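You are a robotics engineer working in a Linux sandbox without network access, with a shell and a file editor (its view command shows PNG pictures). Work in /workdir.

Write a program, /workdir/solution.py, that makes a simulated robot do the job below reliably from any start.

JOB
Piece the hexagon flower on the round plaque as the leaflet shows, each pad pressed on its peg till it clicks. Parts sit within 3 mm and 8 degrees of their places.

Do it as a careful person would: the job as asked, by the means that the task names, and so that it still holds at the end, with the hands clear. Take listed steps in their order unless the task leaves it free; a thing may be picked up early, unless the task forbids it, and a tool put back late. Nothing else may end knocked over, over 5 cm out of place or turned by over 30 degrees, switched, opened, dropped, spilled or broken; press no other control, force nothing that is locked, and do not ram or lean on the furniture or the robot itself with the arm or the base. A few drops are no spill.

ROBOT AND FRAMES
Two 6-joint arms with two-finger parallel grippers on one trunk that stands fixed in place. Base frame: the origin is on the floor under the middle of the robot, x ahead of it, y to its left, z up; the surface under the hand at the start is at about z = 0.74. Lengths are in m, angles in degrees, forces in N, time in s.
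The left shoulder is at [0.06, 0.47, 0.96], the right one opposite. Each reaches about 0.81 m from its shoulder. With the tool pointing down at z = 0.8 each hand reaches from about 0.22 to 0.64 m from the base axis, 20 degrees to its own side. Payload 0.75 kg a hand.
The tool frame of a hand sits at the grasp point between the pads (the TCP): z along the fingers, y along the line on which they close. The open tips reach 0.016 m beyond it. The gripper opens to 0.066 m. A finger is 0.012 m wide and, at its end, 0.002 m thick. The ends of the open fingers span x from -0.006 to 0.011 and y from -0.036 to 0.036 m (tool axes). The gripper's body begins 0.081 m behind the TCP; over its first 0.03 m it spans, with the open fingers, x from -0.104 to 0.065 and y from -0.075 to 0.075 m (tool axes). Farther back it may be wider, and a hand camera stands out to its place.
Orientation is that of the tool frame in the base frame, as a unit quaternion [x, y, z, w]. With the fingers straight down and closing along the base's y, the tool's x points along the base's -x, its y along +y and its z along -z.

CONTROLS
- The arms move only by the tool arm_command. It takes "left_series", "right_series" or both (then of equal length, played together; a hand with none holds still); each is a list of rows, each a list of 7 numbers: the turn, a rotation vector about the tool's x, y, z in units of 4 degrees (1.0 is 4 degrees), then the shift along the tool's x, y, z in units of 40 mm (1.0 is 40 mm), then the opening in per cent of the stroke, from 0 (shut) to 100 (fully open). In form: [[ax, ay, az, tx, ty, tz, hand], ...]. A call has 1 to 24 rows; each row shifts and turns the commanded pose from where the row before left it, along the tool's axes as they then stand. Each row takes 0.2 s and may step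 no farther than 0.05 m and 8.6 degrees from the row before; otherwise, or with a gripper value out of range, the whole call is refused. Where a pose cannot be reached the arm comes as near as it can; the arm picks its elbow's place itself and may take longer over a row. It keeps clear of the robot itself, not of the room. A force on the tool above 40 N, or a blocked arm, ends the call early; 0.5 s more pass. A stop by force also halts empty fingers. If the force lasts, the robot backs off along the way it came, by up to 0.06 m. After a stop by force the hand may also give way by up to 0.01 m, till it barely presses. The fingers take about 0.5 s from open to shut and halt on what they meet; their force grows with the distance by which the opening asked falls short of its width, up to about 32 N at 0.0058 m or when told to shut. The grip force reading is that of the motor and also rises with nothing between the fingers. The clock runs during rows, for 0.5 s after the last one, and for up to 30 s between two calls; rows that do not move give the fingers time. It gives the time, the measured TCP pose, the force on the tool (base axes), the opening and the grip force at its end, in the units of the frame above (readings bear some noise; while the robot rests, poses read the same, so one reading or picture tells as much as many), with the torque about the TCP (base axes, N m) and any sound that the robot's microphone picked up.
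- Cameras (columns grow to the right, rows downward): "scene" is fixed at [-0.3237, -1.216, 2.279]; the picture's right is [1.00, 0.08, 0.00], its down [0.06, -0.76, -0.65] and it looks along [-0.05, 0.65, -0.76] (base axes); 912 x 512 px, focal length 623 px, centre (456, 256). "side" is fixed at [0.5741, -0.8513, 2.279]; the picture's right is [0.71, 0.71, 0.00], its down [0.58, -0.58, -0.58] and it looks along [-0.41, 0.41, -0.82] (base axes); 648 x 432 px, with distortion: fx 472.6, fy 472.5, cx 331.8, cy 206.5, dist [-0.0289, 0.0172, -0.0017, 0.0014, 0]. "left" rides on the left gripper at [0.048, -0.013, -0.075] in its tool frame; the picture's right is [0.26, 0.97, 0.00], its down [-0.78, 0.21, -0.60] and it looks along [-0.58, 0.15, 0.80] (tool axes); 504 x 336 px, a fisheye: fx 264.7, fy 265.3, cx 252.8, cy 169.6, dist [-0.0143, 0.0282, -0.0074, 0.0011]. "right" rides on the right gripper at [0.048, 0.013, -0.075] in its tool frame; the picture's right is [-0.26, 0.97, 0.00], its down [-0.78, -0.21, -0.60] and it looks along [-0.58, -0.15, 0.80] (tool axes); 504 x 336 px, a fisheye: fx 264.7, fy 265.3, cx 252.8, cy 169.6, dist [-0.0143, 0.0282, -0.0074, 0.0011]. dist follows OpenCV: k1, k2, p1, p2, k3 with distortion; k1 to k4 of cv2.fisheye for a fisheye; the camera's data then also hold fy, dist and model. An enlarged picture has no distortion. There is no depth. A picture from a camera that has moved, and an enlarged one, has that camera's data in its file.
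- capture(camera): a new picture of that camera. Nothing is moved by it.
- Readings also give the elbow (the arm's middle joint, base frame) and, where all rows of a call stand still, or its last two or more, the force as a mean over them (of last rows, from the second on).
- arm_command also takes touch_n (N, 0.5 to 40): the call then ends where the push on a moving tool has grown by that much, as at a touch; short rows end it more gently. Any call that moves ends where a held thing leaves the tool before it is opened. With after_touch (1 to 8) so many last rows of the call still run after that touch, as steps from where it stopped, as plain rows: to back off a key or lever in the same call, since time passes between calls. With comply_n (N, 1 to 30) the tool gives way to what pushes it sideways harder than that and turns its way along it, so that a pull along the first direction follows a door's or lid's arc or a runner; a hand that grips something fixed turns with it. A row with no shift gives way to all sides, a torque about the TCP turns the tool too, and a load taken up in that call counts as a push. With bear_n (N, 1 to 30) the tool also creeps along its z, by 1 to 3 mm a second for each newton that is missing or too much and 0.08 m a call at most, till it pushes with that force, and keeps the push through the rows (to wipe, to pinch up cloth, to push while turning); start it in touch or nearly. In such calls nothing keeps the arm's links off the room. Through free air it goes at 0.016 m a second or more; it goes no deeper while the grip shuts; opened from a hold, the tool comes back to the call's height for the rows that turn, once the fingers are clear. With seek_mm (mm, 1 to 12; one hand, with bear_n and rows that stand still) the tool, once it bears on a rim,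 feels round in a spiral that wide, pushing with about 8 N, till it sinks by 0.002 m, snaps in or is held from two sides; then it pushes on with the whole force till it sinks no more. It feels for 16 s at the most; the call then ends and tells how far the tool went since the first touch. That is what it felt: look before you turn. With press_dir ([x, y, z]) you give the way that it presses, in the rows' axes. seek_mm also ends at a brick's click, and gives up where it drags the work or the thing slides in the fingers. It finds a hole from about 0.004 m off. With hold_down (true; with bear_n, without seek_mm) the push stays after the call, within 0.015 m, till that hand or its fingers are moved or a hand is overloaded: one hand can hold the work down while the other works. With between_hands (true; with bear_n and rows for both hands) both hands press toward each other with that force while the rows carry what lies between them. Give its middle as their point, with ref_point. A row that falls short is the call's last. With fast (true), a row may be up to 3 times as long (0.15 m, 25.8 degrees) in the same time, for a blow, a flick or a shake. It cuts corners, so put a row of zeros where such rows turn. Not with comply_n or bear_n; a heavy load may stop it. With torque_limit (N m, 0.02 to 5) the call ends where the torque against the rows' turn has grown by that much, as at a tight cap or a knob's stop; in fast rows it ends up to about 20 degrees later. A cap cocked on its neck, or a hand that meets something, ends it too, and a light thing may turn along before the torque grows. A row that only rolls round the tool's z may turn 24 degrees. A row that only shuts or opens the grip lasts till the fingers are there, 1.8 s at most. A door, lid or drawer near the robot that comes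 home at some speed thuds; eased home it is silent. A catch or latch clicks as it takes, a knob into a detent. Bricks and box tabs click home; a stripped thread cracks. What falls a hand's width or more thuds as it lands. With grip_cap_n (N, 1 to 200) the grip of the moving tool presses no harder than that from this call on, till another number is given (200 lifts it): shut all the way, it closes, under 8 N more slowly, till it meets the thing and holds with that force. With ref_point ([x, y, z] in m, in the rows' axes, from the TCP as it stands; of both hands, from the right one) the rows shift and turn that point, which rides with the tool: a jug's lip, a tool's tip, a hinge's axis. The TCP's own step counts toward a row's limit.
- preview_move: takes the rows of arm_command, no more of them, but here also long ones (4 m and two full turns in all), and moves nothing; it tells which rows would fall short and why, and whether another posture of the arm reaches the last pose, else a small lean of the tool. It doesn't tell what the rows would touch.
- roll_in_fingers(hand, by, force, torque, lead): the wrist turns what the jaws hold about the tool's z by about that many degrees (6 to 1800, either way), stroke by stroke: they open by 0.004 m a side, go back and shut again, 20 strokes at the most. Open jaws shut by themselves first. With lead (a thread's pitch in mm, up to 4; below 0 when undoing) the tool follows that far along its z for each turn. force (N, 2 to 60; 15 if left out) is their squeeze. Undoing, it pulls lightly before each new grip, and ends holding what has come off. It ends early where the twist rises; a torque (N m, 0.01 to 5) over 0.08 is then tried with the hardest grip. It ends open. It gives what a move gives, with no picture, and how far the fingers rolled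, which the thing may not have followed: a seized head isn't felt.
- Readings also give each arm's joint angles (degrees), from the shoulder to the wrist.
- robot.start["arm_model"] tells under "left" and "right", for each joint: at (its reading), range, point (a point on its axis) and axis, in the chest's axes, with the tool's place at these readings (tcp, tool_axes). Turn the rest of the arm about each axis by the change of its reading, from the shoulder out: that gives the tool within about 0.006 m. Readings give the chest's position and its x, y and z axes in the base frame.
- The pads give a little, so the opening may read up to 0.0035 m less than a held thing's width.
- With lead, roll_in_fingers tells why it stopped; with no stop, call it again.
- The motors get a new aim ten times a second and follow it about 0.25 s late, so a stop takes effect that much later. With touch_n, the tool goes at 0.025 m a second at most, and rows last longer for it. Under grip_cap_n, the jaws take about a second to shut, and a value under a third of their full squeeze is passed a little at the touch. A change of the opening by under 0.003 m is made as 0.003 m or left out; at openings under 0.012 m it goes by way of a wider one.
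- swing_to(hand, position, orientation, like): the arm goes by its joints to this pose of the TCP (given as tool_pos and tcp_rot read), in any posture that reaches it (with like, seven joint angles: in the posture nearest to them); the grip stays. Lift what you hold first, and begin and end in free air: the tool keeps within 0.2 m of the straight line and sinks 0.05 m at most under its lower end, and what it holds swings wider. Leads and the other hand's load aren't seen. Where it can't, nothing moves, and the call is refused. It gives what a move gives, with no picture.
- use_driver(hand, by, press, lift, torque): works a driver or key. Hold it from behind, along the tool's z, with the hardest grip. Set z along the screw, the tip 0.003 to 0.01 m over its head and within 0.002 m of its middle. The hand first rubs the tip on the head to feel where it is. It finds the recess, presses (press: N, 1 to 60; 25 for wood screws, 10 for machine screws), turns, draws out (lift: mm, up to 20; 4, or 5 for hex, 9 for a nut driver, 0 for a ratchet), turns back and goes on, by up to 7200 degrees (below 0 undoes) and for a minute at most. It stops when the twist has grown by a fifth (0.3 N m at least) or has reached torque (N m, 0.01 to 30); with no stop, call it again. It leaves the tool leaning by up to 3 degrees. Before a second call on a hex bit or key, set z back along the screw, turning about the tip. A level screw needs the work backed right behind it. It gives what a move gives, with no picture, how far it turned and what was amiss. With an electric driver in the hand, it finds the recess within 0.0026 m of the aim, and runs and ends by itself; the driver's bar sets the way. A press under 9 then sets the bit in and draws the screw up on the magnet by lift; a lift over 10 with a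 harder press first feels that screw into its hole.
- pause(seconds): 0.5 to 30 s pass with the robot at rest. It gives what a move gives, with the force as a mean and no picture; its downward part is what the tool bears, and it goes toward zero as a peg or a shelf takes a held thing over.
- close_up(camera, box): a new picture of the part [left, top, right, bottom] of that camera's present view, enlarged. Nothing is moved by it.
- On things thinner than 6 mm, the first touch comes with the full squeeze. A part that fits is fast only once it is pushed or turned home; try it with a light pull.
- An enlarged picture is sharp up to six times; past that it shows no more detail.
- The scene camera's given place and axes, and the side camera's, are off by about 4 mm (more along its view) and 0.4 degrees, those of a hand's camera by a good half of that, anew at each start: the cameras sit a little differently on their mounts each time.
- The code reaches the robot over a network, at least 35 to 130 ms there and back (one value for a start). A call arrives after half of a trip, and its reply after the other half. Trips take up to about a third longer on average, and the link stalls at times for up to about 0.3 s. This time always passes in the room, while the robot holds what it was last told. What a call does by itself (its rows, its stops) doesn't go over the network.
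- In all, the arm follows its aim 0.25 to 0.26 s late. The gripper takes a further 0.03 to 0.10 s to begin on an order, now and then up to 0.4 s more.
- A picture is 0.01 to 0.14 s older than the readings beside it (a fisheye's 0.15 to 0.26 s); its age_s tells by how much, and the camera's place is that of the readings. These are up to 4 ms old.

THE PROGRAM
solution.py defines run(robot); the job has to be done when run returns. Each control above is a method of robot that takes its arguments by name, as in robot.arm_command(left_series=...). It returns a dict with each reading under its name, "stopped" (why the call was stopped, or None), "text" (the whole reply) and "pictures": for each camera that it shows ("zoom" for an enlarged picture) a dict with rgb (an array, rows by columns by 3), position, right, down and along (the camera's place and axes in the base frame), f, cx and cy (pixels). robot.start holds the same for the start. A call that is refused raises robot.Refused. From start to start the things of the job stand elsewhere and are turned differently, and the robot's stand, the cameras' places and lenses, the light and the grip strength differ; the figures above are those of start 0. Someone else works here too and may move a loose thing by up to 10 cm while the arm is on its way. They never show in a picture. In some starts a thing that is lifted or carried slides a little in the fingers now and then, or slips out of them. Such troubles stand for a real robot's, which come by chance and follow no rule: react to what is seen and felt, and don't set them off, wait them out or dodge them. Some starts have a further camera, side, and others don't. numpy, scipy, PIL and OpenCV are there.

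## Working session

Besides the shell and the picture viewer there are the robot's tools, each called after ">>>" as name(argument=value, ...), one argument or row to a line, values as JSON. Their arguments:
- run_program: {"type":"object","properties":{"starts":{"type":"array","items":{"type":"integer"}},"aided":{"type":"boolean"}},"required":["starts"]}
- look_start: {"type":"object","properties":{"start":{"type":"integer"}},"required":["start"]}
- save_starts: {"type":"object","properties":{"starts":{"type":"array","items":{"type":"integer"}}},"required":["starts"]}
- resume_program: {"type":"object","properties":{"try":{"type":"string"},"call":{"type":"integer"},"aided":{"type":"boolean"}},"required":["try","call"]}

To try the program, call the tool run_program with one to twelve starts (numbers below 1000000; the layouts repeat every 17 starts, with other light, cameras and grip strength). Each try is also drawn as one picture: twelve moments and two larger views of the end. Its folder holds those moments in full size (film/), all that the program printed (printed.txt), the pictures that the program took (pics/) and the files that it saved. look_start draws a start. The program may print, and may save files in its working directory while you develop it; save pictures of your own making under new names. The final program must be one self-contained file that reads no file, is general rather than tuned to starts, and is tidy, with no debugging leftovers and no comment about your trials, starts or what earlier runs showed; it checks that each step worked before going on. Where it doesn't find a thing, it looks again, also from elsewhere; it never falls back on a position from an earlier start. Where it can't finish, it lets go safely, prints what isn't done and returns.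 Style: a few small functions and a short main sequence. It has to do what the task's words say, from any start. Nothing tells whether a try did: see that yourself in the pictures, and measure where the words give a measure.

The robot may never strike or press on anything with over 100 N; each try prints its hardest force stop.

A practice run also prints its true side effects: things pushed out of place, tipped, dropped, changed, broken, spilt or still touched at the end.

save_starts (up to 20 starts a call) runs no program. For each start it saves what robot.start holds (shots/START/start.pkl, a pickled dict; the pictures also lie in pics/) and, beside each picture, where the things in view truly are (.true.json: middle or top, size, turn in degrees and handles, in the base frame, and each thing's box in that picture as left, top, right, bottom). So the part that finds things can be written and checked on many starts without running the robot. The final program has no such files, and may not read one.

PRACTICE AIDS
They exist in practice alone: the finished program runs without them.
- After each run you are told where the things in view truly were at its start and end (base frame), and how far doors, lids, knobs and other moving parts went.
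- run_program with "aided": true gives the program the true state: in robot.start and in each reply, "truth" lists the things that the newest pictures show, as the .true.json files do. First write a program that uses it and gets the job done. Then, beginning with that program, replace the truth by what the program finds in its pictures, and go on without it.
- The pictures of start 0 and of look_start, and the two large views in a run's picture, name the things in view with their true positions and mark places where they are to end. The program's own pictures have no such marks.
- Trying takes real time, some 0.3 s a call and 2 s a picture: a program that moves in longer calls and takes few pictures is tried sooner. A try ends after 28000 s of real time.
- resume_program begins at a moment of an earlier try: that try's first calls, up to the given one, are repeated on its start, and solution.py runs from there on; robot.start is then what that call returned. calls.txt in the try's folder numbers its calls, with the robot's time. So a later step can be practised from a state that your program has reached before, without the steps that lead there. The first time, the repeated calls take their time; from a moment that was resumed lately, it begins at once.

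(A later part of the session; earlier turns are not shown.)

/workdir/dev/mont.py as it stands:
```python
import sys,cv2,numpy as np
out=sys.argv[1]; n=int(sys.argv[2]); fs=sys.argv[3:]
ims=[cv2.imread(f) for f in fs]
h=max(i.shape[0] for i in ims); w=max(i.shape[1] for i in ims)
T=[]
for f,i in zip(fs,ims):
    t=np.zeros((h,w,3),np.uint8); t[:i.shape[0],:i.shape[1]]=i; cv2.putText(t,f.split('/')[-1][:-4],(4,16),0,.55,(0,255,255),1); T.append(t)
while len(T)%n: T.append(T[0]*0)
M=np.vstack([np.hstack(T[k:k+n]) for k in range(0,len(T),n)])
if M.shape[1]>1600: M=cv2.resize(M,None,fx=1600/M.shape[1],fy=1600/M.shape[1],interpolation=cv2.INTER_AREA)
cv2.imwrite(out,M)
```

>>> run_program(
  starts=[21,33,0,5,7,8,12,14],
)

```text
start 21: the program ran to its end; ended at 1473 s after 973 calls; force stops 0; side effects: none; picture: runs/013_start21/film.png
truly, at the start (base frame, m): round plaque middle [0.426, 0.03, 0.751], turned 85.0 degrees; hexagon pad middle [0.331, 0.265, 0.761], turned -95.0 degrees; hexagon pad middle [0.411, -0.176, 0.761], turned -90.0 degrees; hexagon pad middle [0.522, 0.4, 0.761], turned 140.0 degrees; hexagon pad middle [0.318, -0.17, 0.761], turned 127.0 degrees; hexagon pad middle [0.563, -0.263, 0.761], turned 149.0 degrees; hexagon pad middle [0.42, 0.406, 0.761], turned -95.0 degrees; hexagon pad middle [0.491, 0.327, 0.761], turned -95.0 degrees; hexagon pad middle [0.611, 0.277, 0.758], turned -116.0 degrees; hexagon pad middle [0.337, 0.339, 0.761], turned -95.0 degrees; hexagon pad middle [0.411, -0.324, 0.761], turned -90.0 degrees; hexagon pad middle [0.335, 0.438, 0.761], turned 116.0 degrees; hexagon pad middle [0.506, -0.358, 0.761], turned -119.0 degrees; hexagon pad middle [0.313, -0.257, 0.761], turned 17.0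 degrees; hexagon pad middle [0.548, -0.177, 0.761], turned 69.0 degrees; hexagon pad middle [0.509, 0.241, 0.761], turned -53.0 degrees
truly, at the end (base frame, m): round plaque middle [0.421, 0.03, 0.751], turned 88.0 degrees; hexagon pad middle [0.421, 0.03, 0.769], turned -92.0 degrees; hexagon pad middle [0.419, -0.018, 0.769], turned -93.0 degrees; hexagon pad middle [0.463, 0.053, 0.769], turned 88.0 degrees; hexagon pad middle [0.378, 0.008, 0.769], turned 148.0 degrees; hexagon pad middle [0.461, 0.005, 0.769], turned 146.0 degrees; hexagon pad middle [0.423, 0.078, 0.769], turned -93.0 degrees; hexagon pad middle [0.38, 0.056, 0.769], turned 148.0 degrees; hexagon pad middle [0.504, 0.027, 0.769], turned -155.0 degrees; hexagon pad middle [0.336, -0.014, 0.769], turned -152.0 degrees; hexagon pad middle [0.459, -0.043, 0.769], turned -93.0 degrees; hexagon pad middle [0.425, 0.126, 0.769], turned 148.0 degrees; hexagon pad middle [0.338, 0.034, 0.769], turned -33.0 degrees; hexagon pad middle [0.417, -0.066, 0.769], turned -33.0 degrees; hexagon pad middle [0.382, 0.104, 0.769], turned 88.0 degrees; hexagon pad middle [0.506, 0.075, 0.769], turned -91.0 degrees
a white pad is not where it was
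All pads are clicked home.
{'press': 22, 'fail': 3, 'stops': 0, 'relays': 0, 'sup': 141} pics 145 real 2307

start 33: the program ran to its end; ended at 1368 s after 983 calls; force stops 0; side effects: none; picture: runs/013_start33/film.png
truly, at the start (base frame, m): round plaque middle [0.455, 0.029, 0.751], turned -92.0 degrees; hexagon pad middle [0.337, 0.258, 0.761], turned -92.0 degrees; hexagon pad middle [0.431, -0.179, 0.761], turned -94.0 degrees; hexagon pad middle [0.542, 0.417, 0.761], turned 80.0 degrees; hexagon pad middle [0.33, -0.179, 0.761], turned 2.0 degrees; hexagon pad middle [0.581, -0.278, 0.761], turned 104.0 degrees; hexagon pad middle [0.42, 0.402, 0.761], turned -92.0 degrees; hexagon pad middle [0.525, 0.323, 0.761], turned 79.0 degrees; hexagon pad middle [0.612, 0.277, 0.759], turned -66.0 degrees; hexagon pad middle [0.34, 0.332, 0.761], turned -92.0 degrees; hexagon pad middle [0.42, -0.327, 0.761], turned -94.0 degrees; hexagon pad middle [0.343, 0.406, 0.761], turned -92.0 degrees; hexagon pad middle [0.509, -0.352, 0.761], turned -131.0 degrees; hexagon pad middle [0.349, -0.247, 0.761], turned -94.0 degrees; hexagon pad middle [0.508, -0.185, 0.761], turned -94.0 degrees; hexagon pad middle [0.5, 0.224, 0.761], turned -12.0 degrees
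truly, at the end (base frame, m): round plaque middle [0.437, 0.037, 0.751], turned -86.0 degrees; hexagon pad middle [0.437, 0.037, 0.769], turned -85.0 degrees; hexagon pad middle [0.44, -0.011, 0.769], turned -87.0 degrees; hexagon pad middle [0.477, 0.064, 0.769], turned 34.0 degrees; hexagon pad middle [0.397, 0.01, 0.769], turned 34.0 degrees; hexagon pad middle [0.48, 0.016, 0.769], turned 154.0 degrees; hexagon pad middle [0.434, 0.085, 0.769], turned -86.0 degrees; hexagon pad middle [0.394, 0.058, 0.769], turned -26.0 degrees; hexagon pad middle [0.52, 0.043, 0.769], turned -86.0 degrees; hexagon pad middle [0.43, 0.133, 0.769], turned -86.0 degrees; hexagon pad middle [0.354, 0.032, 0.769], turned -27.0 degrees; hexagon pad middle [0.351, 0.079, 0.769], turned 154.0 degrees; hexagon pad middle [0.39, 0.106, 0.769], turned -146.0 degrees; hexagon pad middle [0.443, -0.059, 0.769], turned -147.0 degrees; hexagon pad middle [0.483, -0.032, 0.769], turned -87.0 degrees; hexagon pad middle [0.517, 0.091, 0.769], turned -24.0 degrees
All pads are clicked home.
{'press': 25, 'fail': 6, 'stops': 0, 'relays': 0, 'sup': 182} pics 133 real 2195

start 0: the program ran to its end; ended at 1407 s after 1100 calls; force stops 0; side effects: none; picture: runs/013_start0/film.png
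truly, at the start (base frame, m): round plaque middle [0.359, 0.126, 0.751], turned -86.0 degrees; hexagon pad middle [0.224, 0.347, 0.761], turned -85.0 degrees; hexagon pad middle [0.322, -0.082, 0.761], turned -87.0 degrees; hexagon pad middle [0.399, 0.522, 0.761], turned -139.0 degrees; hexagon pad middle [0.22, -0.08, 0.761], turned -140.0 degrees; hexagon pad middle [0.456, -0.141, 0.761], turned 107.0 degrees; hexagon pad middle [0.283, 0.526, 0.761], turned -21.0 degrees; hexagon pad middle [0.371, 0.433, 0.761], turned -85.0 degrees; hexagon pad middle [0.481, 0.393, 0.761], turned 169.0 degrees; hexagon pad middle [0.218, 0.421, 0.761], turned -85.0 degrees; hexagon pad middle [0.329, -0.229, 0.761], turned -87.0 degrees; hexagon pad middle [0.212, 0.495, 0.761], turned -85.0 degrees; hexagon pad middle [0.497, -0.239, 0.761], turned -98.0 degrees; hexagon pad middle [0.249, -0.159, 0.761], turned -87.0 degrees; hexagon pad middle [0.487, -0.06, 0.761], turned 95.0 degrees; hexagon pad middle [0.407, 0.322, 0.76], turned -108.0 degrees
truly, at the end (base frame, m): round plaque middle [0.354, 0.13, 0.751], turned -84.0 degrees; hexagon pad middle [0.354, 0.13, 0.769], turned -84.0 degrees; hexagon pad middle [0.359, 0.082, 0.769], turned -84.0 degrees; hexagon pad middle [0.311, 0.15, 0.769], turned 96.0 degrees; hexagon pad middle [0.398, 0.11, 0.769], turned -23.0 degrees; hexagon pad middle [0.315, 0.102, 0.769], turned 156.0 degrees; hexagon pad middle [0.393, 0.158, 0.769], turned -83.0 degrees; hexagon pad middle [0.349, 0.178, 0.769], turned -83.0 degrees; hexagon pad middle [0.306, 0.197, 0.769], turned -144.0 degrees; hexagon pad middle [0.267, 0.169, 0.769], turned 157.0 degrees; hexagon pad middle [0.437, 0.139, 0.769], turned 97.0 degrees;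 hexagon pad middle [0.344, 0.225, 0.769], turned -84.0 degrees; hexagon pad middle [0.272, 0.121, 0.769], turned -23.0 degrees; hexagon pad middle [0.277, 0.074, 0.769], turned -23.0 degrees; hexagon pad middle [0.403, 0.063, 0.769], turned 95.0 degrees; hexagon pad middle [0.442, 0.091, 0.769], turned -84.0 degrees
the left hand does not get to the knob
the left hand does not get to the knob
the left hand does not get to the knob
the left hand does not get to the knob
the left hand does not get to the knob
the left hand does not get to the knob
the left hand does not get to the knob
the left hand does not get to the knob
the left hand does not get to the knob
the left hand does not get to the knob
the left hand does not get to the knob
All pads are clicked home.
{'press': 22, 'fail': 3, 'stops': 0, 'relays': 1, 'sup': 189} pics 149 real 2089

start 5: the program ran to its end; ended at 1498 s after 979 calls; force stops 0; side effects: none; picture: runs/013_start5/film.png
truly, at the start (base frame, m): round plaque middle [0.334, 0.055, 0.751], turned 7.0 degrees; hexagon pad middle [0.233, 0.264, 0.761], turned -92.0 degrees; hexagon pad middle [0.311, -0.176, 0.761], turned -90.0 degrees; hexagon pad middle [0.451, 0.438, 0.761], turned -140.0 degrees; hexagon pad middle [0.233, -0.149, 0.761], turned -3.0 degrees; hexagon pad middle [0.477, -0.289, 0.761], turned 52.0 degrees; hexagon pad middle [0.308, 0.397, 0.761], turned 93.0 degrees; hexagon pad middle [0.389, 0.334, 0.761], turned -92.0 degrees; hexagon pad middle [0.492, 0.293, 0.761], turned -9.0 degrees; hexagon pad middle [0.235, 0.338, 0.761], turned -92.0 degrees; hexagon pad middle [0.311, -0.324, 0.761], turned -90.0 degrees; hexagon pad middle [0.233, 0.42, 0.761], turned -38.0 degrees; hexagon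 pad middle [0.388, -0.324, 0.761], turned -90.0 degrees; hexagon pad middle [0.21, -0.241, 0.761], turned -78.0 degrees; hexagon pad middle [0.404, -0.207, 0.761], turned 156.0 degrees; hexagon pad middle [0.387, 0.26, 0.761], turned -92.0 degrees
truly, at the end (base frame, m): round plaque middle [0.334, 0.055, 0.751], turned 7.0 degrees; hexagon pad middle [0.334, 0.055, 0.769], turned -113.0 degrees; hexagon pad middle [0.363, 0.016, 0.769], turned -114.0 degrees; hexagon pad middle [0.305, 0.093, 0.769], turned 68.0 degrees; hexagon pad middle [0.315, 0.01, 0.769], turned -53.0 degrees; hexagon pad middle [0.286, 0.049, 0.769], turned 127.0 degrees; hexagon pad middle [0.352, 0.099, 0.769], turned 67.0 degrees; hexagon pad middle [0.381, 0.061, 0.769], turned -112.0 degrees; hexagon pad middle [0.4, 0.105, 0.769], turned 7.0 degrees; hexagon pad middle [0.429, 0.067, 0.769], turned -113.0 degrees; hexagon pad middle [0.344, -0.028, 0.769], turned -113.0 degrees; hexagon pad middle [0.276, 0.131, 0.769], turned -172.0 degrees; hexagon pad middle [0.257, 0.087, 0.769], turned 6.0 degrees; hexagon pad middle [0.392, -0.022, 0.769], turned -173.0 degrees; hexagon pad middle [0.41, 0.023, 0.769], turned -174.0 degrees; hexagon pad middle [0.297, -0.034, 0.769], turned -112.0 degrees
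a white pad is not where it was
the right hand does not get to the knob
the right hand does not get to the knob
the right hand does not get to the knob
All pads are clicked home.
{'press': 21, 'fail': 2, 'stops': 0, 'relays': 0, 'sup': 208} pics 153 real 2373

start 7: the program ran to its end; ended at 1332 s after 986 calls; force stops 0; side effects: none; picture: runs/013_start7/film.png
truly, at the start (base frame, m): round plaque middle [0.38, 0.177, 0.751], turned -89.0 degrees; hexagon pad middle [0.237, 0.376, 0.761], turned -42.0 degrees; hexagon pad middle [0.318, -0.019, 0.761], turned -90.0 degrees; hexagon pad middle [0.389, 0.554, 0.761], turned -90.0 degrees; hexagon pad middle [0.241, -0.019, 0.761], turned -90.0 degrees; hexagon pad middle [0.482, -0.113, 0.761], turned -157.0 degrees; hexagon pad middle [0.312, 0.554, 0.761], turned -90.0 degrees; hexagon pad middle [0.479, 0.57, 0.761], turned 121.0 degrees; hexagon pad middle [0.515, 0.437, 0.758], turned -123.0 degrees; hexagon pad middle [0.23, 0.461, 0.761], turned -104.0 degrees; hexagon pad middle [0.317, -0.167, 0.761], turned -90.0 degrees; hexagon pad middle [0.235, 0.554, 0.761], turned -90.0 degrees; hexagon pad middle [0.43, -0.196, 0.761], turned -119.0 degrees; hexagon pad middle [0.24, -0.093, 0.761], turned -90.0 degrees; hexagon pad middle [0.395, -0.019, 0.761], turned -90.0 degrees; hexagon pad middle [0.389, 0.406, 0.761], turned -90.0 degrees
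truly, at the end (base frame, m): round plaque middle [0.379, 0.181, 0.751], turned -89.0 degrees; hexagon pad middle [0.379, 0.181, 0.769], turned -29.0 degrees; hexagon pad middle [0.338, 0.156, 0.769], turned -89.0 degrees; hexagon pad middle [0.337, 0.204, 0.769], turned 151.0 degrees; hexagon pad middle [0.379, 0.133, 0.769], turned -89.0 degrees; hexagon pad middle [0.378, 0.229, 0.769], turned -89.0 degrees; hexagon pad middle [0.421, 0.157, 0.769], turned -150.0 degrees; hexagon pad middle [0.42, 0.205, 0.769], turned 91.0 degrees; hexagon pad middle [0.337, 0.252, 0.769], turned -29.0 degrees; hexagon pad middle [0.295, 0.228, 0.769], turned 152.0 degrees; hexagon pad middle [0.462, 0.182, 0.769], turned -29.0 degrees; hexagon pad middle [0.463, 0.134, 0.769], turned -150.0 degrees; hexagon pad middle [0.296, 0.18, 0.769], turned -89.0 degrees; hexagon pad middle [0.462, 0.23, 0.769], turned -30.0 degrees; hexagon pad middle [0.338, 0.108, 0.769], turned -89.0 degrees; hexagon pad middle [0.296, 0.132, 0.769], turned -149.0 degrees
All pads are clicked home.
{'press': 21, 'fail': 2, 'stops': 0, 'relays': 4, 'sup': 175} pics 133 real 2090

start 8: the program ran to its end; ended at 1236 s after 875 calls; force stops 0; side effects: none; picture: runs/013_start8/film.png
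truly, at the start (base frame, m): round plaque middle [0.387, 0.005, 0.751], turned -179.0 degrees; hexagon pad middle [0.221, 0.2, 0.761], turned -89.0 degrees; hexagon pad middle [0.314, -0.226, 0.761], turned -90.0 degrees; hexagon pad middle [0.474, 0.362, 0.761], turned 43.0 degrees; hexagon pad middle [0.237, -0.226, 0.761], turned -90.0 degrees; hexagon pad middle [0.47, -0.342, 0.761], turned -108.0 degrees; hexagon pad middle [0.323, 0.345, 0.761], turned -177.0 degrees; hexagon pad middle [0.401, 0.299, 0.761], turned 170.0 degrees; hexagon pad middle [0.51, 0.244, 0.757], turned 93.0 degrees; hexagon pad middle [0.22, 0.274, 0.761], turned -89.0 degrees; hexagon pad middle [0.313, -0.374, 0.761], turned -90.0 degrees; hexagon pad middle [0.241, 0.374, 0.761], turned -9.0 degrees; hexagon pad middle [0.39, -0.375, 0.761], turned -90.0 degrees; hexagon pad middle [0.236, -0.3, 0.761], turned -90.0 degrees; hexagon pad middle [0.435, -0.197, 0.761], turned -93.0 degrees; hexagon pad middle [0.375, 0.202, 0.761], turned -89.0 degrees
truly, at the end (base frame, m): round plaque middle [0.385, 0.004, 0.751], turned -178.0 degrees; hexagon pad middle [0.385, 0.004, 0.769], turned 2.0 degrees; hexagon pad middle [0.362, -0.038, 0.769], turned -178.0 degrees; hexagon pad middle [0.407, 0.046, 0.769], turned 62.0 degrees; hexagon pad middle [0.337, 0.003, 0.769], turned 1.0 degrees; hexagon pad middle [0.41, -0.037, 0.769], turned -119.0 degrees; hexagon pad middle [0.359, 0.045, 0.769], turned -114.0 degrees; hexagon pad middle [0.433, 0.006, 0.769], turned 122.0 degrees; hexagon pad middle [0.455, 0.048, 0.769], turned 62.0 degrees; hexagon pad middle [0.289, 0.001, 0.769], turned -178.0 degrees; hexagon pad middle [0.458, -0.035, 0.769], turned -58.0 degrees;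 hexagon pad middle [0.334, 0.086, 0.769], turned 62.0 degrees; hexagon pad middle [0.314, -0.04, 0.769], turned 2.0 degrees; hexagon pad middle [0.435, -0.077, 0.769], turned -119.0 degrees; hexagon pad middle [0.311, 0.043, 0.769], turned -58.0 degrees; hexagon pad middle [0.48, 0.007, 0.769], turned -118.0 degrees
All pads are clicked home.
{'press': 21, 'fail': 2, 'stops': 0, 'relays': 0, 'sup': 142} pics 121 real 1919

start 12: the program ran to its end; ended at 2374 s after 1501 calls; force stops 0; side effects: none; picture: runs/013_start12/film.png
truly, at the start (base frame, m): round plaque middle [0.44, 0.107, 0.751], turned 2.0 degrees; hexagon pad middle [0.386, 0.294, 0.761], turned -44.0 degrees; hexagon pad middle [0.468, -0.139, 0.761], turned -98.0 degrees; hexagon pad middle [0.605, 0.46, 0.761], turned -167.0 degrees; hexagon pad middle [0.378, -0.106, 0.761], turned -99.0 degrees; hexagon pad middle [0.534, -0.222, 0.761], turned -98.0 degrees; hexagon pad middle [0.475, 0.447, 0.761], turned 167.0 degrees; hexagon pad middle [0.539, 0.38, 0.761], turned -90.0 degrees; hexagon pad middle [0.664, 0.302, 0.758], turned -127.0 degrees; hexagon pad middle [0.351, 0.376, 0.761], turned 171.0 degrees; hexagon pad middle [0.445, -0.305, 0.761], turned 88.0 degrees; hexagon pad middle [0.385, 0.454, 0.761], turned -90.0 degrees; hexagon pad middle [0.533, -0.3, 0.761], turned -138.0 degrees; hexagon pad middle [0.382, -0.202, 0.761], turned -98.0 degrees; hexagon pad middle [0.628, -0.133, 0.761], turned -101.0 degrees; hexagon pad middle [0.539, 0.306, 0.761], turned -90.0 degrees
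truly, at the end (base frame, m): round plaque middle [0.43, 0.101, 0.751], turned 6.0 degrees; hexagon pad middle [0.43, 0.101, 0.769], turned -55.0 degrees; hexagon pad middle [0.41, 0.057, 0.769], turned -54.0 degrees; hexagon pad middle [0.458, 0.062, 0.769], turned -176.0 degrees; hexagon pad middle [0.478, 0.106, 0.769], turned -54.0 degrees; hexagon pad middle [0.382, 0.096, 0.769], turned -54.0 degrees; hexagon pad middle [0.45, 0.145, 0.769], turned -175.0 degrees; hexagon pad middle [0.402, 0.14, 0.769], turned -55.0 degrees; hexagon pad middle [0.506, 0.067, 0.769], turned -176.0 degrees; hexagon pad middle [0.526, 0.11, 0.769], turned 125.0 degrees; hexagon pad middle [0.362, 0.053, 0.769], turned -174.0 degrees; hexagon pad middle [0.47, 0.188, 0.769], turned -115.0 degrees; hexagon pad middle [0.438, 0.018, 0.769], turned -115.0 degrees; hexagon pad middle [0.39, 0.014, 0.769], turned 127.0 degrees; hexagon pad middle [0.354, 0.136, 0.769], turned -53.0 degrees; hexagon pad middle [0.486, 0.023, 0.769], turned -115.0 degrees
the pad does not click
the white pad is not well in the fingers
a white pad is not where it was
a white pad is not where it was
a white pad has turned
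the fingers missed the knob
a white pad has turned
a white pad is not where it was
a white pad is not where it was
All pads are clicked home.
{'press': 27, 'fail': 8, 'stops': 0, 'relays': 1, 'sup': 235} pics 256 real 3444

start 14: the program ran to its end; ended at 1380 s after 1097 calls; force stops 0; side effects: none; picture: runs/013_start14/film.png
truly, at the start (base frame, m): round plaque middle [0.508, 0.18, 0.751], turned -91.0 degrees; hexagon pad middle [0.306, 0.403, 0.761], turned -6.0 degrees; hexagon pad middle [0.404, -0.02, 0.761], turned -87.0 degrees; hexagon pad middle [0.525, 0.56, 0.761], turned -111.0 degrees; hexagon pad middle [0.313, 0.007, 0.761], turned -147.0 degrees; hexagon pad middle [0.576, -0.125, 0.761], turned -76.0 degrees; hexagon pad middle [0.41, 0.588, 0.761], turned 112.0 degrees; hexagon pad middle [0.488, 0.48, 0.761], turned -90.0 degrees; hexagon pad middle [0.564, 0.448, 0.761], turned 13.0 degrees; hexagon pad middle [0.334, 0.48, 0.761], turned -90.0 degrees; hexagon pad middle [0.413, -0.178, 0.761], turned 2.0 degrees; hexagon pad middle [0.334, 0.554, 0.761], turned -90.0 degrees; hexagon pad middle [0.49, -0.163, 0.761], turned -87.0 degrees; hexagon pad middle [0.332, -0.098, 0.761], turned -87.0 degrees; hexagon pad middle [0.585, -0.051, 0.761], turned 12.0 degrees; hexagon pad middle [0.488, 0.406, 0.761], turned -90.0 degrees
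truly, at the end (base frame, m): round plaque middle [0.499, 0.185, 0.751], turned -90.0 degrees; hexagon pad middle [0.499, 0.185, 0.769], turned -30.0 degrees; hexagon pad middle [0.541, 0.161, 0.769], turned -90.0 degrees; hexagon pad middle [0.499, 0.137, 0.769], turned -150.0 degrees; hexagon pad middle [0.541, 0.209, 0.769], turned -90.0 degrees; hexagon pad middle [0.458, 0.209, 0.769], turned -90.0 degrees; hexagon pad middle [0.458, 0.161, 0.769], turned 30.0 degrees; hexagon pad middle [0.499, 0.233, 0.769], turned -90.0 degrees; hexagon pad middle [0.458, 0.257, 0.769], turned 30.0 degrees; hexagon pad middle [0.416, 0.233, 0.769], turned 150.0 degrees; hexagon pad middle [0.541, 0.257, 0.769], turned 90.0 degrees; hexagon pad middle [0.499, 0.281, 0.769], turned -90.0 degrees; hexagon pad middle [0.541, 0.113, 0.769], turned -90.0 degrees; hexagon pad middle [0.582, 0.137, 0.769], turned -30.0 degrees; hexagon pad middle [0.458, 0.113, 0.769], turned 30.0 degrees; hexagon pad middle [0.416, 0.137, 0.769], turned -149.0 degrees
All pads are clicked home.
{'press': 23, 'fail': 4, 'stops': 0, 'relays': 5, 'sup': 176} pics 142 real 2046
```

```bash
cd /workdir; cp -r src /tmp/src_013; for s in 0 5; do grep -B8 "get to the knob" runs/013_start$s/log.txt | grep -E "PLAN|UNSET|lower F|RECOV|!!|look" | awk '/look/{l=$0;next} /UNSET|lower/{print substr(l,1,75)} !/RECOV/{print}' | cut -c1-190 | head -36; echo; done
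```

```text
      !! 391.7 ["left hand out of reach, approached as far as the arm can: row 1 (row 1: the arm would meet the robot's body; short by 0.004 m and 1.0 degrees)"] F [-2.8, 8.7, 4.2]
  look 042 left t=388 real=854 q [ 72.  51.  59.   4.  66. -40.] skew [ 0.3
      lower False 2.6,16.8 2.4,16.3
      !! 403.9 ["left hand out of reach, approached as far as the arm can: row 1 (row 1: the arm would meet the robot's body; short by 0.003 m and 0.0 degrees)"] F [-0.4, 1.9, 2.0]
  look 044 left t=401 real=865 q [ 72.  52.  55.   5.  69. -56.] skew [-0.1
      lower False 0.3,16.6
PLAN left red [220.4 -77.  761.6][  0.   -0.  -51.4] tilt 8 cost 0.9 site 3 
      !! 414.9 ["left hand out of reach, approached as far as the arm can: row 1 (row 1: the arm would meet the robot's body; short by 0.003 m and 1.0 degrees)"] F [2.0, -2.8, 2.7]
  look 046 left t=412 real=874 q [ 72.  51.  58.   4.  66. -40.] skew [ 0.2
      settle n=3 [ 0.6 -2.8  2.1] 0.3 deg UNSETTLED 2.3,2.9 2.4,2.4 2.8,2.1
      !! 427.3 ["left hand out of reach, approached as far as the arm can: row 1 (row 1: the arm would meet the robot's body; short by 0.003 m and 0.0 degrees)"] F [0.4, -0.2, 2.5]
  look 048 left t=424 real=883 q [ 72.  53.  55.   5.  70. -56.] skew [-0.3
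      lower False 0.8,16.5 0.8,16.3
      !! 440.0 ["left hand out of reach, approached as far as the arm can: row 1 (row 1: the arm would meet the robot's body; short by 0.004 m and 0.0 degrees)"] F [0.5, -0.4, 3.6]
  look 050 left t=437 real=893 q [ 72.  52.  55.   6.  70. -56.] skew [-0.3
      lower False 0.5,18.0 0.5,17.7
      !! 452.5 ["left hand out of reach, approached as far as the arm can: row 1 (row 1: the arm would meet the robot's body; short by 0.004 m and 0.0 degrees)"] F [-2.5, 8.1, 3.0]
  look 052 left t=450 real=902 q [ 72.  52.  55.   4.  69. -55.] skew [-0. 
      lower False 1.1,16.8
      !! 917.5 ["left hand out of reach, approached as far as the arm can: row 1 (row 1: the arm would meet the robot's body; short by 0.003 m and 0.0 degrees)"] F [-0.3, 1.1, 3.8]
  look 097 left t=914 real=1459 q [ 72.  50.  61.   4.  63. -38.] skew [ 0.
      lower False 0.7,18.2
      !! 931.0 ["left hand out of reach, approached as far as the arm can: row 1 (row 1: the arm would meet the robot's body; short by 0.003 m and 0.0 degrees)"] F [-0.2, -0.9, 4.6]
  look 099 left t=928 real=1469 q [ 72.  50.  60.   4.  64. -38.] skew [ 0.
      lower False 0.9,15.4 0.4,13.8
      !! 942.7 ["left hand out of reach, approached as far as the arm can: row 1 (row 1: the arm would meet the robot's body; short by 0.003 m and 0.0 degrees)"] F [-1.3, 2.0, 4.6]
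  look 101 left t=941 real=1480 q [ 72.  51.  58.   6.  66. -53.] skew [-0.
      lower False 0.3,15.8
      !! 957.6 ["left hand out of reach, approached as far as the arm can: row 1 (row 1: the arm would meet the robot's body; short by 0.005 m and 1.0 degrees)"] F [-0.6, 1.1, 2.8]
  look 103 left t=953 real=1489 q [ 72.  51.  59.   6.  66. -54.] skew [-0.
      lower False 2.7,13.5 3.2,13.4
      !! 975.1 ["left hand out of reach, approached as far as the arm can: row 1 (row 1: the arm would meet the robot's body; short by 0.004 m and 0.0 degrees)"] F [-0.7, 4.7, 2.9]
  look 105 left t=970 real=1501 q [ 72.  52.  57.   5.  68. -68.] skew [ 0.
      lower False 0.9,10.4 0.1,8.1 0.3,7.5 0.3,7.3

      !! 1352.5 ["right hand out of reach, approached as far as the arm can: row 2 (row 2: the arm would meet the robot's body; short by 0.007 m and 0.0 degrees)"] F [-1.0, -6.0, 6.8]
  look 138 right t=1350 real=2230 q [ 58.  -2. 137.  -8.  41. -56.] skew [ 
      settle n=1 [4.4 2.5 9.5] 1.9 deg UNSETTLED 5.1,9.5
      !! 1354.7 ["right hand out of reach, approached as far as the arm can: row 1 (row 1: the arm would meet the robot's body; short by 0.009 m and 1.0 degrees)"] F [0.9, -4.3, 5.6]
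  look 139 right t=1353 real=2233 q [ 59.   8. 134.  -8.  40. -57.] skew [ 
      settle n=1 [ 4.3  3.8 17.1] 2.0 deg UNSETTLED F5.7,17.1
      !! 1423.9 ["right hand out of reach, approached as far as the arm can: row 1 (row 1: the arm would meet the robot's body; short by 0.009 m and 1.0 degrees)"] F [-0.5, -5.3, 6.9]
  look 145 right t=1420 real=2298 q [ 60.  -5. 137. -11.  42. -52.] skew [ 
      settle n=2 [6.3 3.2 5.1] 0.9 deg UNSETTLED F6.9,5.6 F7.1,5.1
      !! 1425.9 ["right hand out of reach, approached as far as the arm can: row 1 (row 1: the arm would meet the robot's body; short by 0.008 m and 0.0 degrees)"] F [-0.4, -4.3, 7.1]
  look 146 right t=1425 real=2302 q [ 59.  10. 132.  -8.  41. -57.] skew [ 
      settle n=1 [ 6.   6.  12.9] 0.9 deg UNSETTLED F8.5,12.9
PLAN right green [ 218.4 -246.6  759.9][-0.  -0.  16.9] tilt 8 cost 1.4 site 15 
      !! 1437.2 ["right hand out of reach, approached as far as the arm can: row 1 (row 1: the arm would meet the robot's body; short by 0.007 m and 1.0 degrees)"] F [1.3, 0.2, 4.2]
  look 148 right t=1436 real=2310 q [ 52.  10. 135.   6.  38. -89.] skew [ 
      settle n=1 [3.4 0.  6.7] 1.1 deg UNSETTLED 3.4,6.7
```

```bash
cd /workdir; for f in runs/013*/log.txt; do grep -B4 -A0 "PERCH" $f | grep -E "lower|PERCH" | sed 's/ \+/ /g' | paste - - | awk -v f=${f:14:2} '{print f, $0}' | cut -c1-220; done
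```

```text
0/  lower False 1.2,7.0 1.6,6.8 1.8,5.7	 PERCH seen off [-0.9 0.9 5.5] turn [-0.1 0.2 0.6] plaque moved [ 0. 0.2 -0.2]
0/  lower False 0.9,10.0 1.1,6.3 1.5,5.3 1.9,5.1 2.2,5.0	 PERCH seen off [ 0.6 -0.4 4.7] turn [ 0.7 0.5 -0.5] plaque moved [-0. 0.4 0.2]
0/  lower False 0.6,6.9 1.3,7.0 1.7,6.2	 PERCH seen off [-0.1 -1.8 6.3] turn [ 1.1 0.1 -0. ] plaque moved [0.2 0. 0.2]
12  lower False 3.3,10.0 0.6,7.3 2.1,8.4 2.3,8.3 2.3,8.3	 PERCH seen off [0.7 0.8 7.3] turn [-1.1 -0.1 0.4] plaque moved [ 0.4 -0.3 -0.2]
12  lower False 0.7,4.5 0.9,4.4 0.9,4.2	 PERCH seen off [-1.8 -0.5 4.3] turn [ 0.5 0.9 -0.1] plaque moved [ 0.8 1.8 -0.9]
12  lower False 1.3,11.1 1.1,4.3 1.0,4.2 1.0,4.1 1.5,3.8	 PERCH seen off [-0.1 0. 3.5] turn [-0.9 -0.5 -0.2] plaque moved [0.4 0. 0.2]
12  lower False 1.1,11.9 0.5,8.8 0.7,5.4 0.6,4.4 0.6,4.5 1.2,4.3	 PERCH seen off [-0.1 0.2 2.9] turn [-1.2 1.2 0.2] plaque moved [ 0.4 -0.3 -0. ]
12  lower False 0.5,12.3 0.4,8.9 0.9,5.1 1.1,4.8 1.3,4.5 1.6,4.1	 PERCH seen off [ 0.2 -0.5 3.3] turn [2.2 1.3 0.1] plaque moved [0.3 0.7 0.5]
12  lower False 2.3,10.2 0.4,8.0 1.3,6.3 2.0,5.9 2.3,6.0 2.2,6.0	 PERCH seen off [ 1.3 -1.9 6.1] turn [ 0.5 -0.4 -0.3] plaque moved [0.2 0.6 0. ]
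12  lower False 1.5,11.8 0.8,10.9 0.7,9.8	 PERCH seen off [ 0.2 -0.4 10.7] turn [-0.7 -0.6 0.2] plaque moved [0.1 0. 0.1]
12  lower False 1.2,12.7 2.3,6.5 1.6,5.3 1.6,5.1 1.5,4.9 1.6,4.8	 PERCH seen off [0. 0.5 4.7] turn [-1.4 0.4 -0.1] plaque moved [ 0.2 0.3 -0. ]
14  lower False 1.5,15.6 1.3,9.4 1.0,7.1 2.3,6.0 2.3,6.0 2.4,5.9	 PERCH seen off [ 1.6 -0.4 5.6] turn [-1.1 0.9 0.1] plaque moved [-0. -0. 0.1]
14  lower False 0.8,12.9 0.5,7.8 0.8,5.0 1.7,4.8 1.7,4.7 1.7,4.3	 PERCH seen off [0.5 0.3 3.2] turn [ 0.6 1.3 -0.1] plaque moved [-0.1 0.2 0.1]
14  lower False 0.9,10.5 0.6,7.7 1.0,5.7 1.0,5.3 0.7,5.0 0.8,4.8	 PERCH seen off [ 0.2 -0.2 2.2] turn [-0.6 0.7 -0.3] plaque moved [ 0.1 0.2 -0.1]
14  lower False 1.0,8.1 2.3,7.2 2.7,6.5	 PERCH seen off [-0.3 0.2 3.1] turn [-0.2 -0. 0.1] plaque moved [-0.4 0.2 0.8]
21  lower False 2.5,11.1 0.1,9.5 0.4,5.2 1.0,4.4 1.8,3.9 2.1,3.7	 PERCH seen off [ 0.2 -0.4 3.1] turn [1.9 2.1 0.3] plaque moved [ 0.2 -0.1 -0.2]
21  lower False 2.7,8.1 0.8,6.4 0.9,5.4 1.0,5.5 1.3,5.4	 PERCH seen off [ 0.8 -1.3 3.1] turn [3.8 1.8 1. ] plaque moved [-0.2 0.4 0.1]
21  lower False 1.0,8.5 0.4,5.8 0.5,5.8 1.0,5.6 1.3,5.6	 PERCH seen off [ 1. -1.3 4.8] turn [1. 0.2 1.1] plaque moved [-0.2 0.1 0.5]
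33  lower False 0.9,13.1 1.5,10.7 0.1,6.9 0.6,4.5 0.6,4.4 0.5,4.2 0.6,4.3	 PERCH seen off [ 0.1 -0.1 1.7] turn [ 1. 0.2 -0.2] plaque moved [-0.4 -0.3 -0.5]
33  lower False 1.9,13.5 0.8,9.0 1.5,6.4 1.2,5.6 1.1,5.3 1.2,5.2	 PERCH seen off [-0.6 -0.2 2.6] turn [ 0.3 -0.7 0.1] plaque moved [-0.4 -0.3 0.2]
33  lower False 0.4,12.3 0.4,8.1 1.0,5.6 1.0,5.3 0.9,5.2 1.6,5.0	 PERCH seen off [0.4 0.6 4.1] turn [-1.7 0.2 0.1] plaque moved [-0.1 0.1 0.3]
33  lower False 1.2,13.6 2.2,7.2 1.2,5.3 1.1,4.9 1.1,4.8 1.4,4.3	 PERCH seen off [ 0.2 -0.8 2. ] turn [0.9 0.9 0.1] plaque moved [-0.2 0.3 0.2]
33  lower False 2.1,12.7 1.1,7.3 0.9,5.6 0.8,5.4 0.9,5.2 1.4,4.6	 PERCH seen off [ 0.4 -0.7 2.8] turn [1.9 1.3 0.4] plaque moved [-0.1 0.4 0.3]
5/  lower False 1.0,6.3 0.3,4.6 0.5,4.6 0.6,4.5 0.6,4.3	 PERCH seen off [1.1 0.5 4.9] turn [ 0.6 0.5 -0.3] plaque moved [-1.3 -0.4 -0.9]
5/  lower False 0.6,4.6 0.4,4.7 0.5,4.6	 PERCH seen off [ 0.7 -0.3 4.3] turn [-0. 0.6 -0.4] plaque moved [-0.6 -0.4 -0.2]
7/  lower False 2.0,9.4 1.9,8.9 1.6,8.6	 PERCH seen off [-1.4 1.4 9.6] turn [-0.5 -1.1 -0.2] plaque moved [ 0.1 0.1 -0.1]
7/  lower False 0.6,12.8 0.6,8.3 1.4,5.2 1.4,5.1 0.9,4.6 0.7,4.2	 PERCH seen off [0.3 0. 3.6] turn [0.2 0.1 0.2] plaque moved [-0. 0.2 -0.2]
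8/  lower False 0.7,14.5 1.0,9.9 1.0,6.2 1.2,5.5 1.2,5.4 1.5,5.0	 PERCH seen off [-0.2 1.4 4.1] turn [-1.7 0.1 -0.6] plaque moved [-0.5 0.4 0.4]
8/  lower False 0.6,10.5 2.7,10.3 2.6,10.0 2.3,9.9	 PERCH seen off [-0.5 1.4 6.1] turn [-3.6 -2.1 -0.8] plaque moved [-0.1 -0. 0.1]
```

```bash
cd /workdir; for f in runs/013*/log.txt; do grep -B4 "PERCH" $f | grep -E "lower|PRESS|PERCH" | sed 's/ \+/ /g' | paste - - - | sed -E 's/.* ([0-9.]+,[0-9.]+)\s+PRESS False off (\[[^]]*\]).*seen off (\[[^]]*\]).*/\1 eased \2 seen \3/' | paste -sd'|' | sed "s/^/${f:14:2} /"; done; grep -n -E "RECOVER|PLAN|SURVEY|!! .*(reach|stop)" runs/013_start12/log.txt | sed -n '13,46p' | cut -c1-150
```

```text
12 2.3,8.3 eased [0.6 0.3 6.6] seen [0.7 0.8 7.3]|0.9,4.2 eased [-1.3 1.1 4.2] seen [-1.8 -0.5 4.3]|1.5,3.8 eased [0.3 0.2 3.5] seen [-0.1 0. 3.5]|1.2,4.3 eased [ 0.4 -0.3 3.2] seen [-0.1 0.2 2.9]|1.6,4.1 eased [0.9 0.1 3.5] seen [ 0.2 -0.5 3.3]|2.2,6.0 eased [ 1.8 -1.3 6.1] seen [ 1.3 -1.9 6.1]|0.7,9.8 eased [ 0.2 -0.4 10.4] seen [ 0.2 -0.4 10.7]|1.6,4.8 eased [0.6 1.4 4.6] seen [0. 0.5 4.7]
14 2.4,5.9 eased [ 0.9 -0.1 5.9] seen [ 1.6 -0.4 5.6]|1.7,4.3 eased [0.6 0.3 2.9] seen [0.5 0.3 3.2]|0.8,4.8 eased [0.5 0. 2.1] seen [ 0.2 -0.2 2.2]|2.7,6.5 eased [-0.4 0.4 3.3] seen [-0.3 0.2 3.1]
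21 2.1,3.7 eased [ 1.1 -1.5 3.5] seen [ 0.2 -0.4 3.1]|1.3,5.4 eased [ 0.5 -0.5 4.4] seen [ 0.8 -1.3 3.1]|1.3,5.6 eased [ 0.7 -0.6 5.3] seen [ 1. -1.3 4.8]
33 0.6,4.3 eased [-0.5 -0.1 1.6] seen [ 0.1 -0.1 1.7]|1.2,5.2 eased [-1. -0.6 3.4] seen [-0.6 -0.2 2.6]|1.6,5.0 eased [0.1 0.7 4.5] seen [0.4 0.6 4.1]|1.4,4.3 eased [ 0.2 -0.6 2. ] seen [ 0.2 -0.8 2. ]|1.4,4.6 eased [ 0.6 -1.1 3.4] seen [ 0.4 -0.7 2.8]
352:PLAN right white [ 444.4 -301.4  759.4][-0.6 -2.3 -2. ] tilt 15 cost 3.1 site 10 
389:PLAN right white [ 626.5 -127.8  761.3][  0.1   0.5 -11.2] tilt 36 cost 7.0 site 8 
404:RECOVER Mishap('the white pad is not well in the fingers') pic 100 width 0.0156
408:PLAN right white [ 630.6 -138.8  761.5][  0.9   0.2 -12. ] tilt 36 cost 7.0 site 8 
446:PLAN right white [ 370.3 -271.6  760.3][-0.6  0.1 -8.8] tilt 0 cost 8.2 site None [384.2 -99.2 762.4][ -0.    0.  -10.1]
458:PLAN left white [385.1 -97.7 760.1][ 0.1  0.3 -9.7] tilt 26 cost 4.2 site 9 
496:PLAN left white [666.5 292.4 760.9][ 12.   -2.3 -41.9] tilt 36 cost 11.6 site 11 
498:RECOVER Mishap('a white pad is not where it was') pic 121 width 0.0364
519:SURVEY plaque [427.6  94.  764.1][ -0.4   0.2 -58.8] 7 pads 
527:PLAN left white [705.1 251.4 753.4][  0.3   0.5 -40.9] tilt 36 cost 21.2 site 11 
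529:RECOVER Mishap('a white pad is not where it was') pic 142 width 0.0364
550:SURVEY plaque [429.2 102.2 763.8][ -0.7   0.1 -59.6] 7 pads 
558:PLAN left white [708.3 255.7 753.4][  0.1   0.3 -41.6] tilt 36 cost 23.0 site 11 
560:RECOVER Mishap('a white pad has turned') pic 163 width 0.0364
561:PLAN left white [709.7 279.8 755.9][ -1.3 -13.   28.5] tilt 36 cost 21.7 site 11 
570:RECOVER Mishap('the fingers missed the knob') pic 165 width 0.0
571:PLAN left white [703.1 278.  766.2][  5.7 -12.7  22.9] tilt 36 cost 26.7 site 11 
573:RECOVER Mishap('a white pad has turned') pic 166 width 0.0359
574:PLAN left white [711.3 275.5 751.7][ -1.   -1.6 -37. ] tilt 36 cost 23.9 site 11 
576:RECOVER Mishap('a white pad is not where it was') pic 167 width 0.0359
601:SURVEY plaque [429.8  96.1 765.8][ -0.7   0.  -58.9] 7 pads 
609:PLAN left white [707.9 247.  755.1][ -0.4  -0.4 -39.6] tilt 36 cost 23.5 site 11 
611:RECOVER Mishap('a white pad is not where it was') pic 192 width 0.0359
632:SURVEY plaque [428.6 100.2 763.8][ -0.4  -0.1 -59.3] 7 pads 
640:PLAN left white [709.2 252.2 754.5][  0.1   0.2 -40.2] tilt 36 cost 25.1 site 11 
665:PLAN left green [385.5 447.9 761.4][-0.   0.7 -1.7] tilt 0 cost 0.0 site 14 
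690:PLAN left green [458.3 307.6 763.4][ 0.  -0.4 -3.9] tilt 0 cost 0.4 site 13 
714:PLAN left green [349.8 370.9 761.7][ 3.1  1.3 79.2] tilt 8 cost 0.6 site 16 
740:PLAN left green [535.  302.4 763.3][-0.3 -0.  -3.9] tilt 15 cost 1.2 site 18 
778:PLAN right green [ 378.7 -201.9  761.7][-0.4 -0.8 -7.3] tilt 10 cost 2.4 site 17 
815:PLAN right green [ 454.6 -211.7  762. ][ 0.7  1.6 -7.4] tilt 21 cost 2.7 site 15 sed: -e expression #1, char 8: unknown option to 's'
sed: -e expression #1, char 8: unknown option to 's'
sed: -e expression #1, char 8: unknown option to 's'
sed: -e expression #1, char 8: unknown option to 's'
```

```bash
cd /workdir; python3 dev/mont.py v/a.png 3 runs/013_start12/{100,121,142,163,165,167}.png; sed -n '389,404p;561,570p;640,664p' runs/013_start12/log.txt | cut -c1-150
```

```text
PLAN right white [ 626.5 -127.8  761.3][  0.1   0.5 -11.2] tilt 36 cost 7.0 site 8 
  look 097 right t=995 real=1798 q [ 35.  37.  83. -19.  25.  31.] skew [ 1.5  0.  -1.1]
    pad 15 [ 629.  -141.1  760.8][ -0.   -0.  -12.2] moved [  2.6 -13.4  -0.4]
      settle n=3 [ 0.2  1.  -2. ] 0.5 deg  
  look 098 right t=1001 real=1803 q [ 32.  50.  68. -13.  26.  25.] skew [ 2.3  0.7 -1.6]
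    pad 15 [ 629.6 -139.4  761.6][  0.    0.  -12.2] moved [0.5 1.7 0.8]
      settle n=2 [ 0.2  0.3 -1.3] 0.9 deg  
      lower True 0.9,13.0 3.2,14.1 1.1,8.1 0.9,4.7 1.4,-0.2
      settle n=1 [ 0.6  0.4 -0.6] 0.7 deg  
  look 099 right t=1015 real=1816 q [63. 39. 77.  2. 28.  1.] skew [ 2.1  1.  -1.5]
    plaque [438.8  98.7 763.3][ -0.    0.  -58.9] moved [ 2.5 -3.3 -0.2] support 148 
    held 12 [ 5.9 -0.  19. ][ -34.8    0.4 -143.8] change [-0.5 -0.3  0.8][ 1.   1.  -0.3]
      settle n=1 [1.7 0.3 0.1] 0.9 deg  
  look 100 right t=1023 real=1831 q [63. 54. 59. -0. 29.  2.] skew [ 1.4  0.5 -1.1]
    plaque [438.3  98.9 763.7][ -0.   -0.  -58.8] moved [-0.5  0.2  0.4] support 84 
RECOVER Mishap('the white pad is not well in the fingers') pic 100 width 0.0156
PLAN left white [709.7 279.8 755.9][ -1.3 -13.   28.5] tilt 36 cost 21.7 site 11 
  look 164 left t=1581 real=2506 q [ 13.  47.  62.  12.  45. -40.] skew [-2.4  1.4  1.4]
    pad 17 [700.4 280.3 766.8][  4.8 -12.6  25.1] moved [-9.3  0.5 10.9]
      settle n=2 [-0.9  0.9 -3.3] 1.8 deg  
  look 165 left t=1586 real=2509 q [ 13.  66.  31.  14.  64. -42.] skew [-2.6  2.2  1.2]
    pad 14 [703.1 278.  766.2][  5.7 -12.7  22.9] moved [ 2.7 -2.3 -0.6]
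      settle n=2 [ 0.4 -1.  -2.1] 0.4 deg  
      lower True 0.6,14.1 1.1,14.0 0.3,11.2 1.5,4.5 1.8,-1.2
      settle n=1 [-0.1  0.3 -2.5] 0.3 deg  
RECOVER Mishap('the fingers missed the knob') pic 165 width 0.0
PLAN left white [709.2 252.2 754.5][  0.1   0.2 -40.2] tilt 36 cost 25.1 site 11 
  look 213 left t=1951 real=2945 q [ 14.  42.  74.  20.  31. -25.] skew [-0.5 -0.3  0.4]
    pad 15 [711.8 274.3 754.8][ -0.   -0.  -36.7] moved [ 2.7 22.2  0.3]
      settle n=1 [-0.1 -0.1 -0.1] 0.1 deg  
  look 214 left t=1955 real=2948 q [ 16.  56.  58.   8.  31. -11.] skew [-0.4  0.3  0.3]
    pad 15 [712.  277.  753.8][  0.    0.  -36.8] moved [ 0.2  2.7 -0.9]
      settle n=3 [-1.1  0.2 -1.2] 1.4 deg  
      lower True 0.4,13.4 0.6,9.9 1.2,6.0 0.4,3.1
      settle n=1 [-0.3  0.8 -1.2] 1.5 deg  
  look 215 left t=1969 real=2959 q [ 31.  33.  90.  41.  37. -72.] skew [ 0.4  2.3 -0.3]
    plaque [439.5 107.5 768.1][  0.    0.  -55.7] moved [10.9  7.3  4.3] support 89 
    held 13 [ 5.1 -0.1 19.7][ -33.8    0.8 -158. ] change [0.5 0.  0.7][-0.   0.8 -3.1]
      settle n=1 [ 0.3 -0.5 -0.3] 0.6 deg  
  look 216 left t=1976 real=2969 q [ 35.  42.  83.  42.  28. -66.] skew [-0.2  1.6  0.1]
    plaque [441.6 109.8 766.7][  0.    0.  -55.8] moved [ 2.1  2.3 -1.4] support 54 
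    held 15 [ 5.  -0.  19.8][ -33.9    0.5 -158.3] change [ 0.1  0.1 -0. ][ 0.2 -0.3  0.3]
      settle n=4 [ 0.7  0.2 -0.1] 0.1 deg  
      lower True 1.1,15.3 0.8,10.8 1.6,6.7 0.9,3.9 1.3,2.2
      before 8 N: off [ 1.3 -0.1  2.2] F [-10.2, 7.5, 8.4]
      before 15 N: off [ 1.  -0.4  1.5] F [-2.6, 1.2, 13.3]
      !! 1988.8 ['heard: snap'] F [-5.2, 0.2, 17.3]
    PRESS True off [0.6 0.1 0.3]
  look 217 left t=1994 real=2990 q [ 30.  31.  94.  45.  31. -72.] skew [-0.1  2.   0. ]
    plaque [440.5 108.  767.4][ -0.   -0.  -55.4] moved [-1.  -1.9  0.7] support 105 
    SEATED 11 [ 0.3  0.1 -0.2][-0.3 -0.5 -2.2]
```

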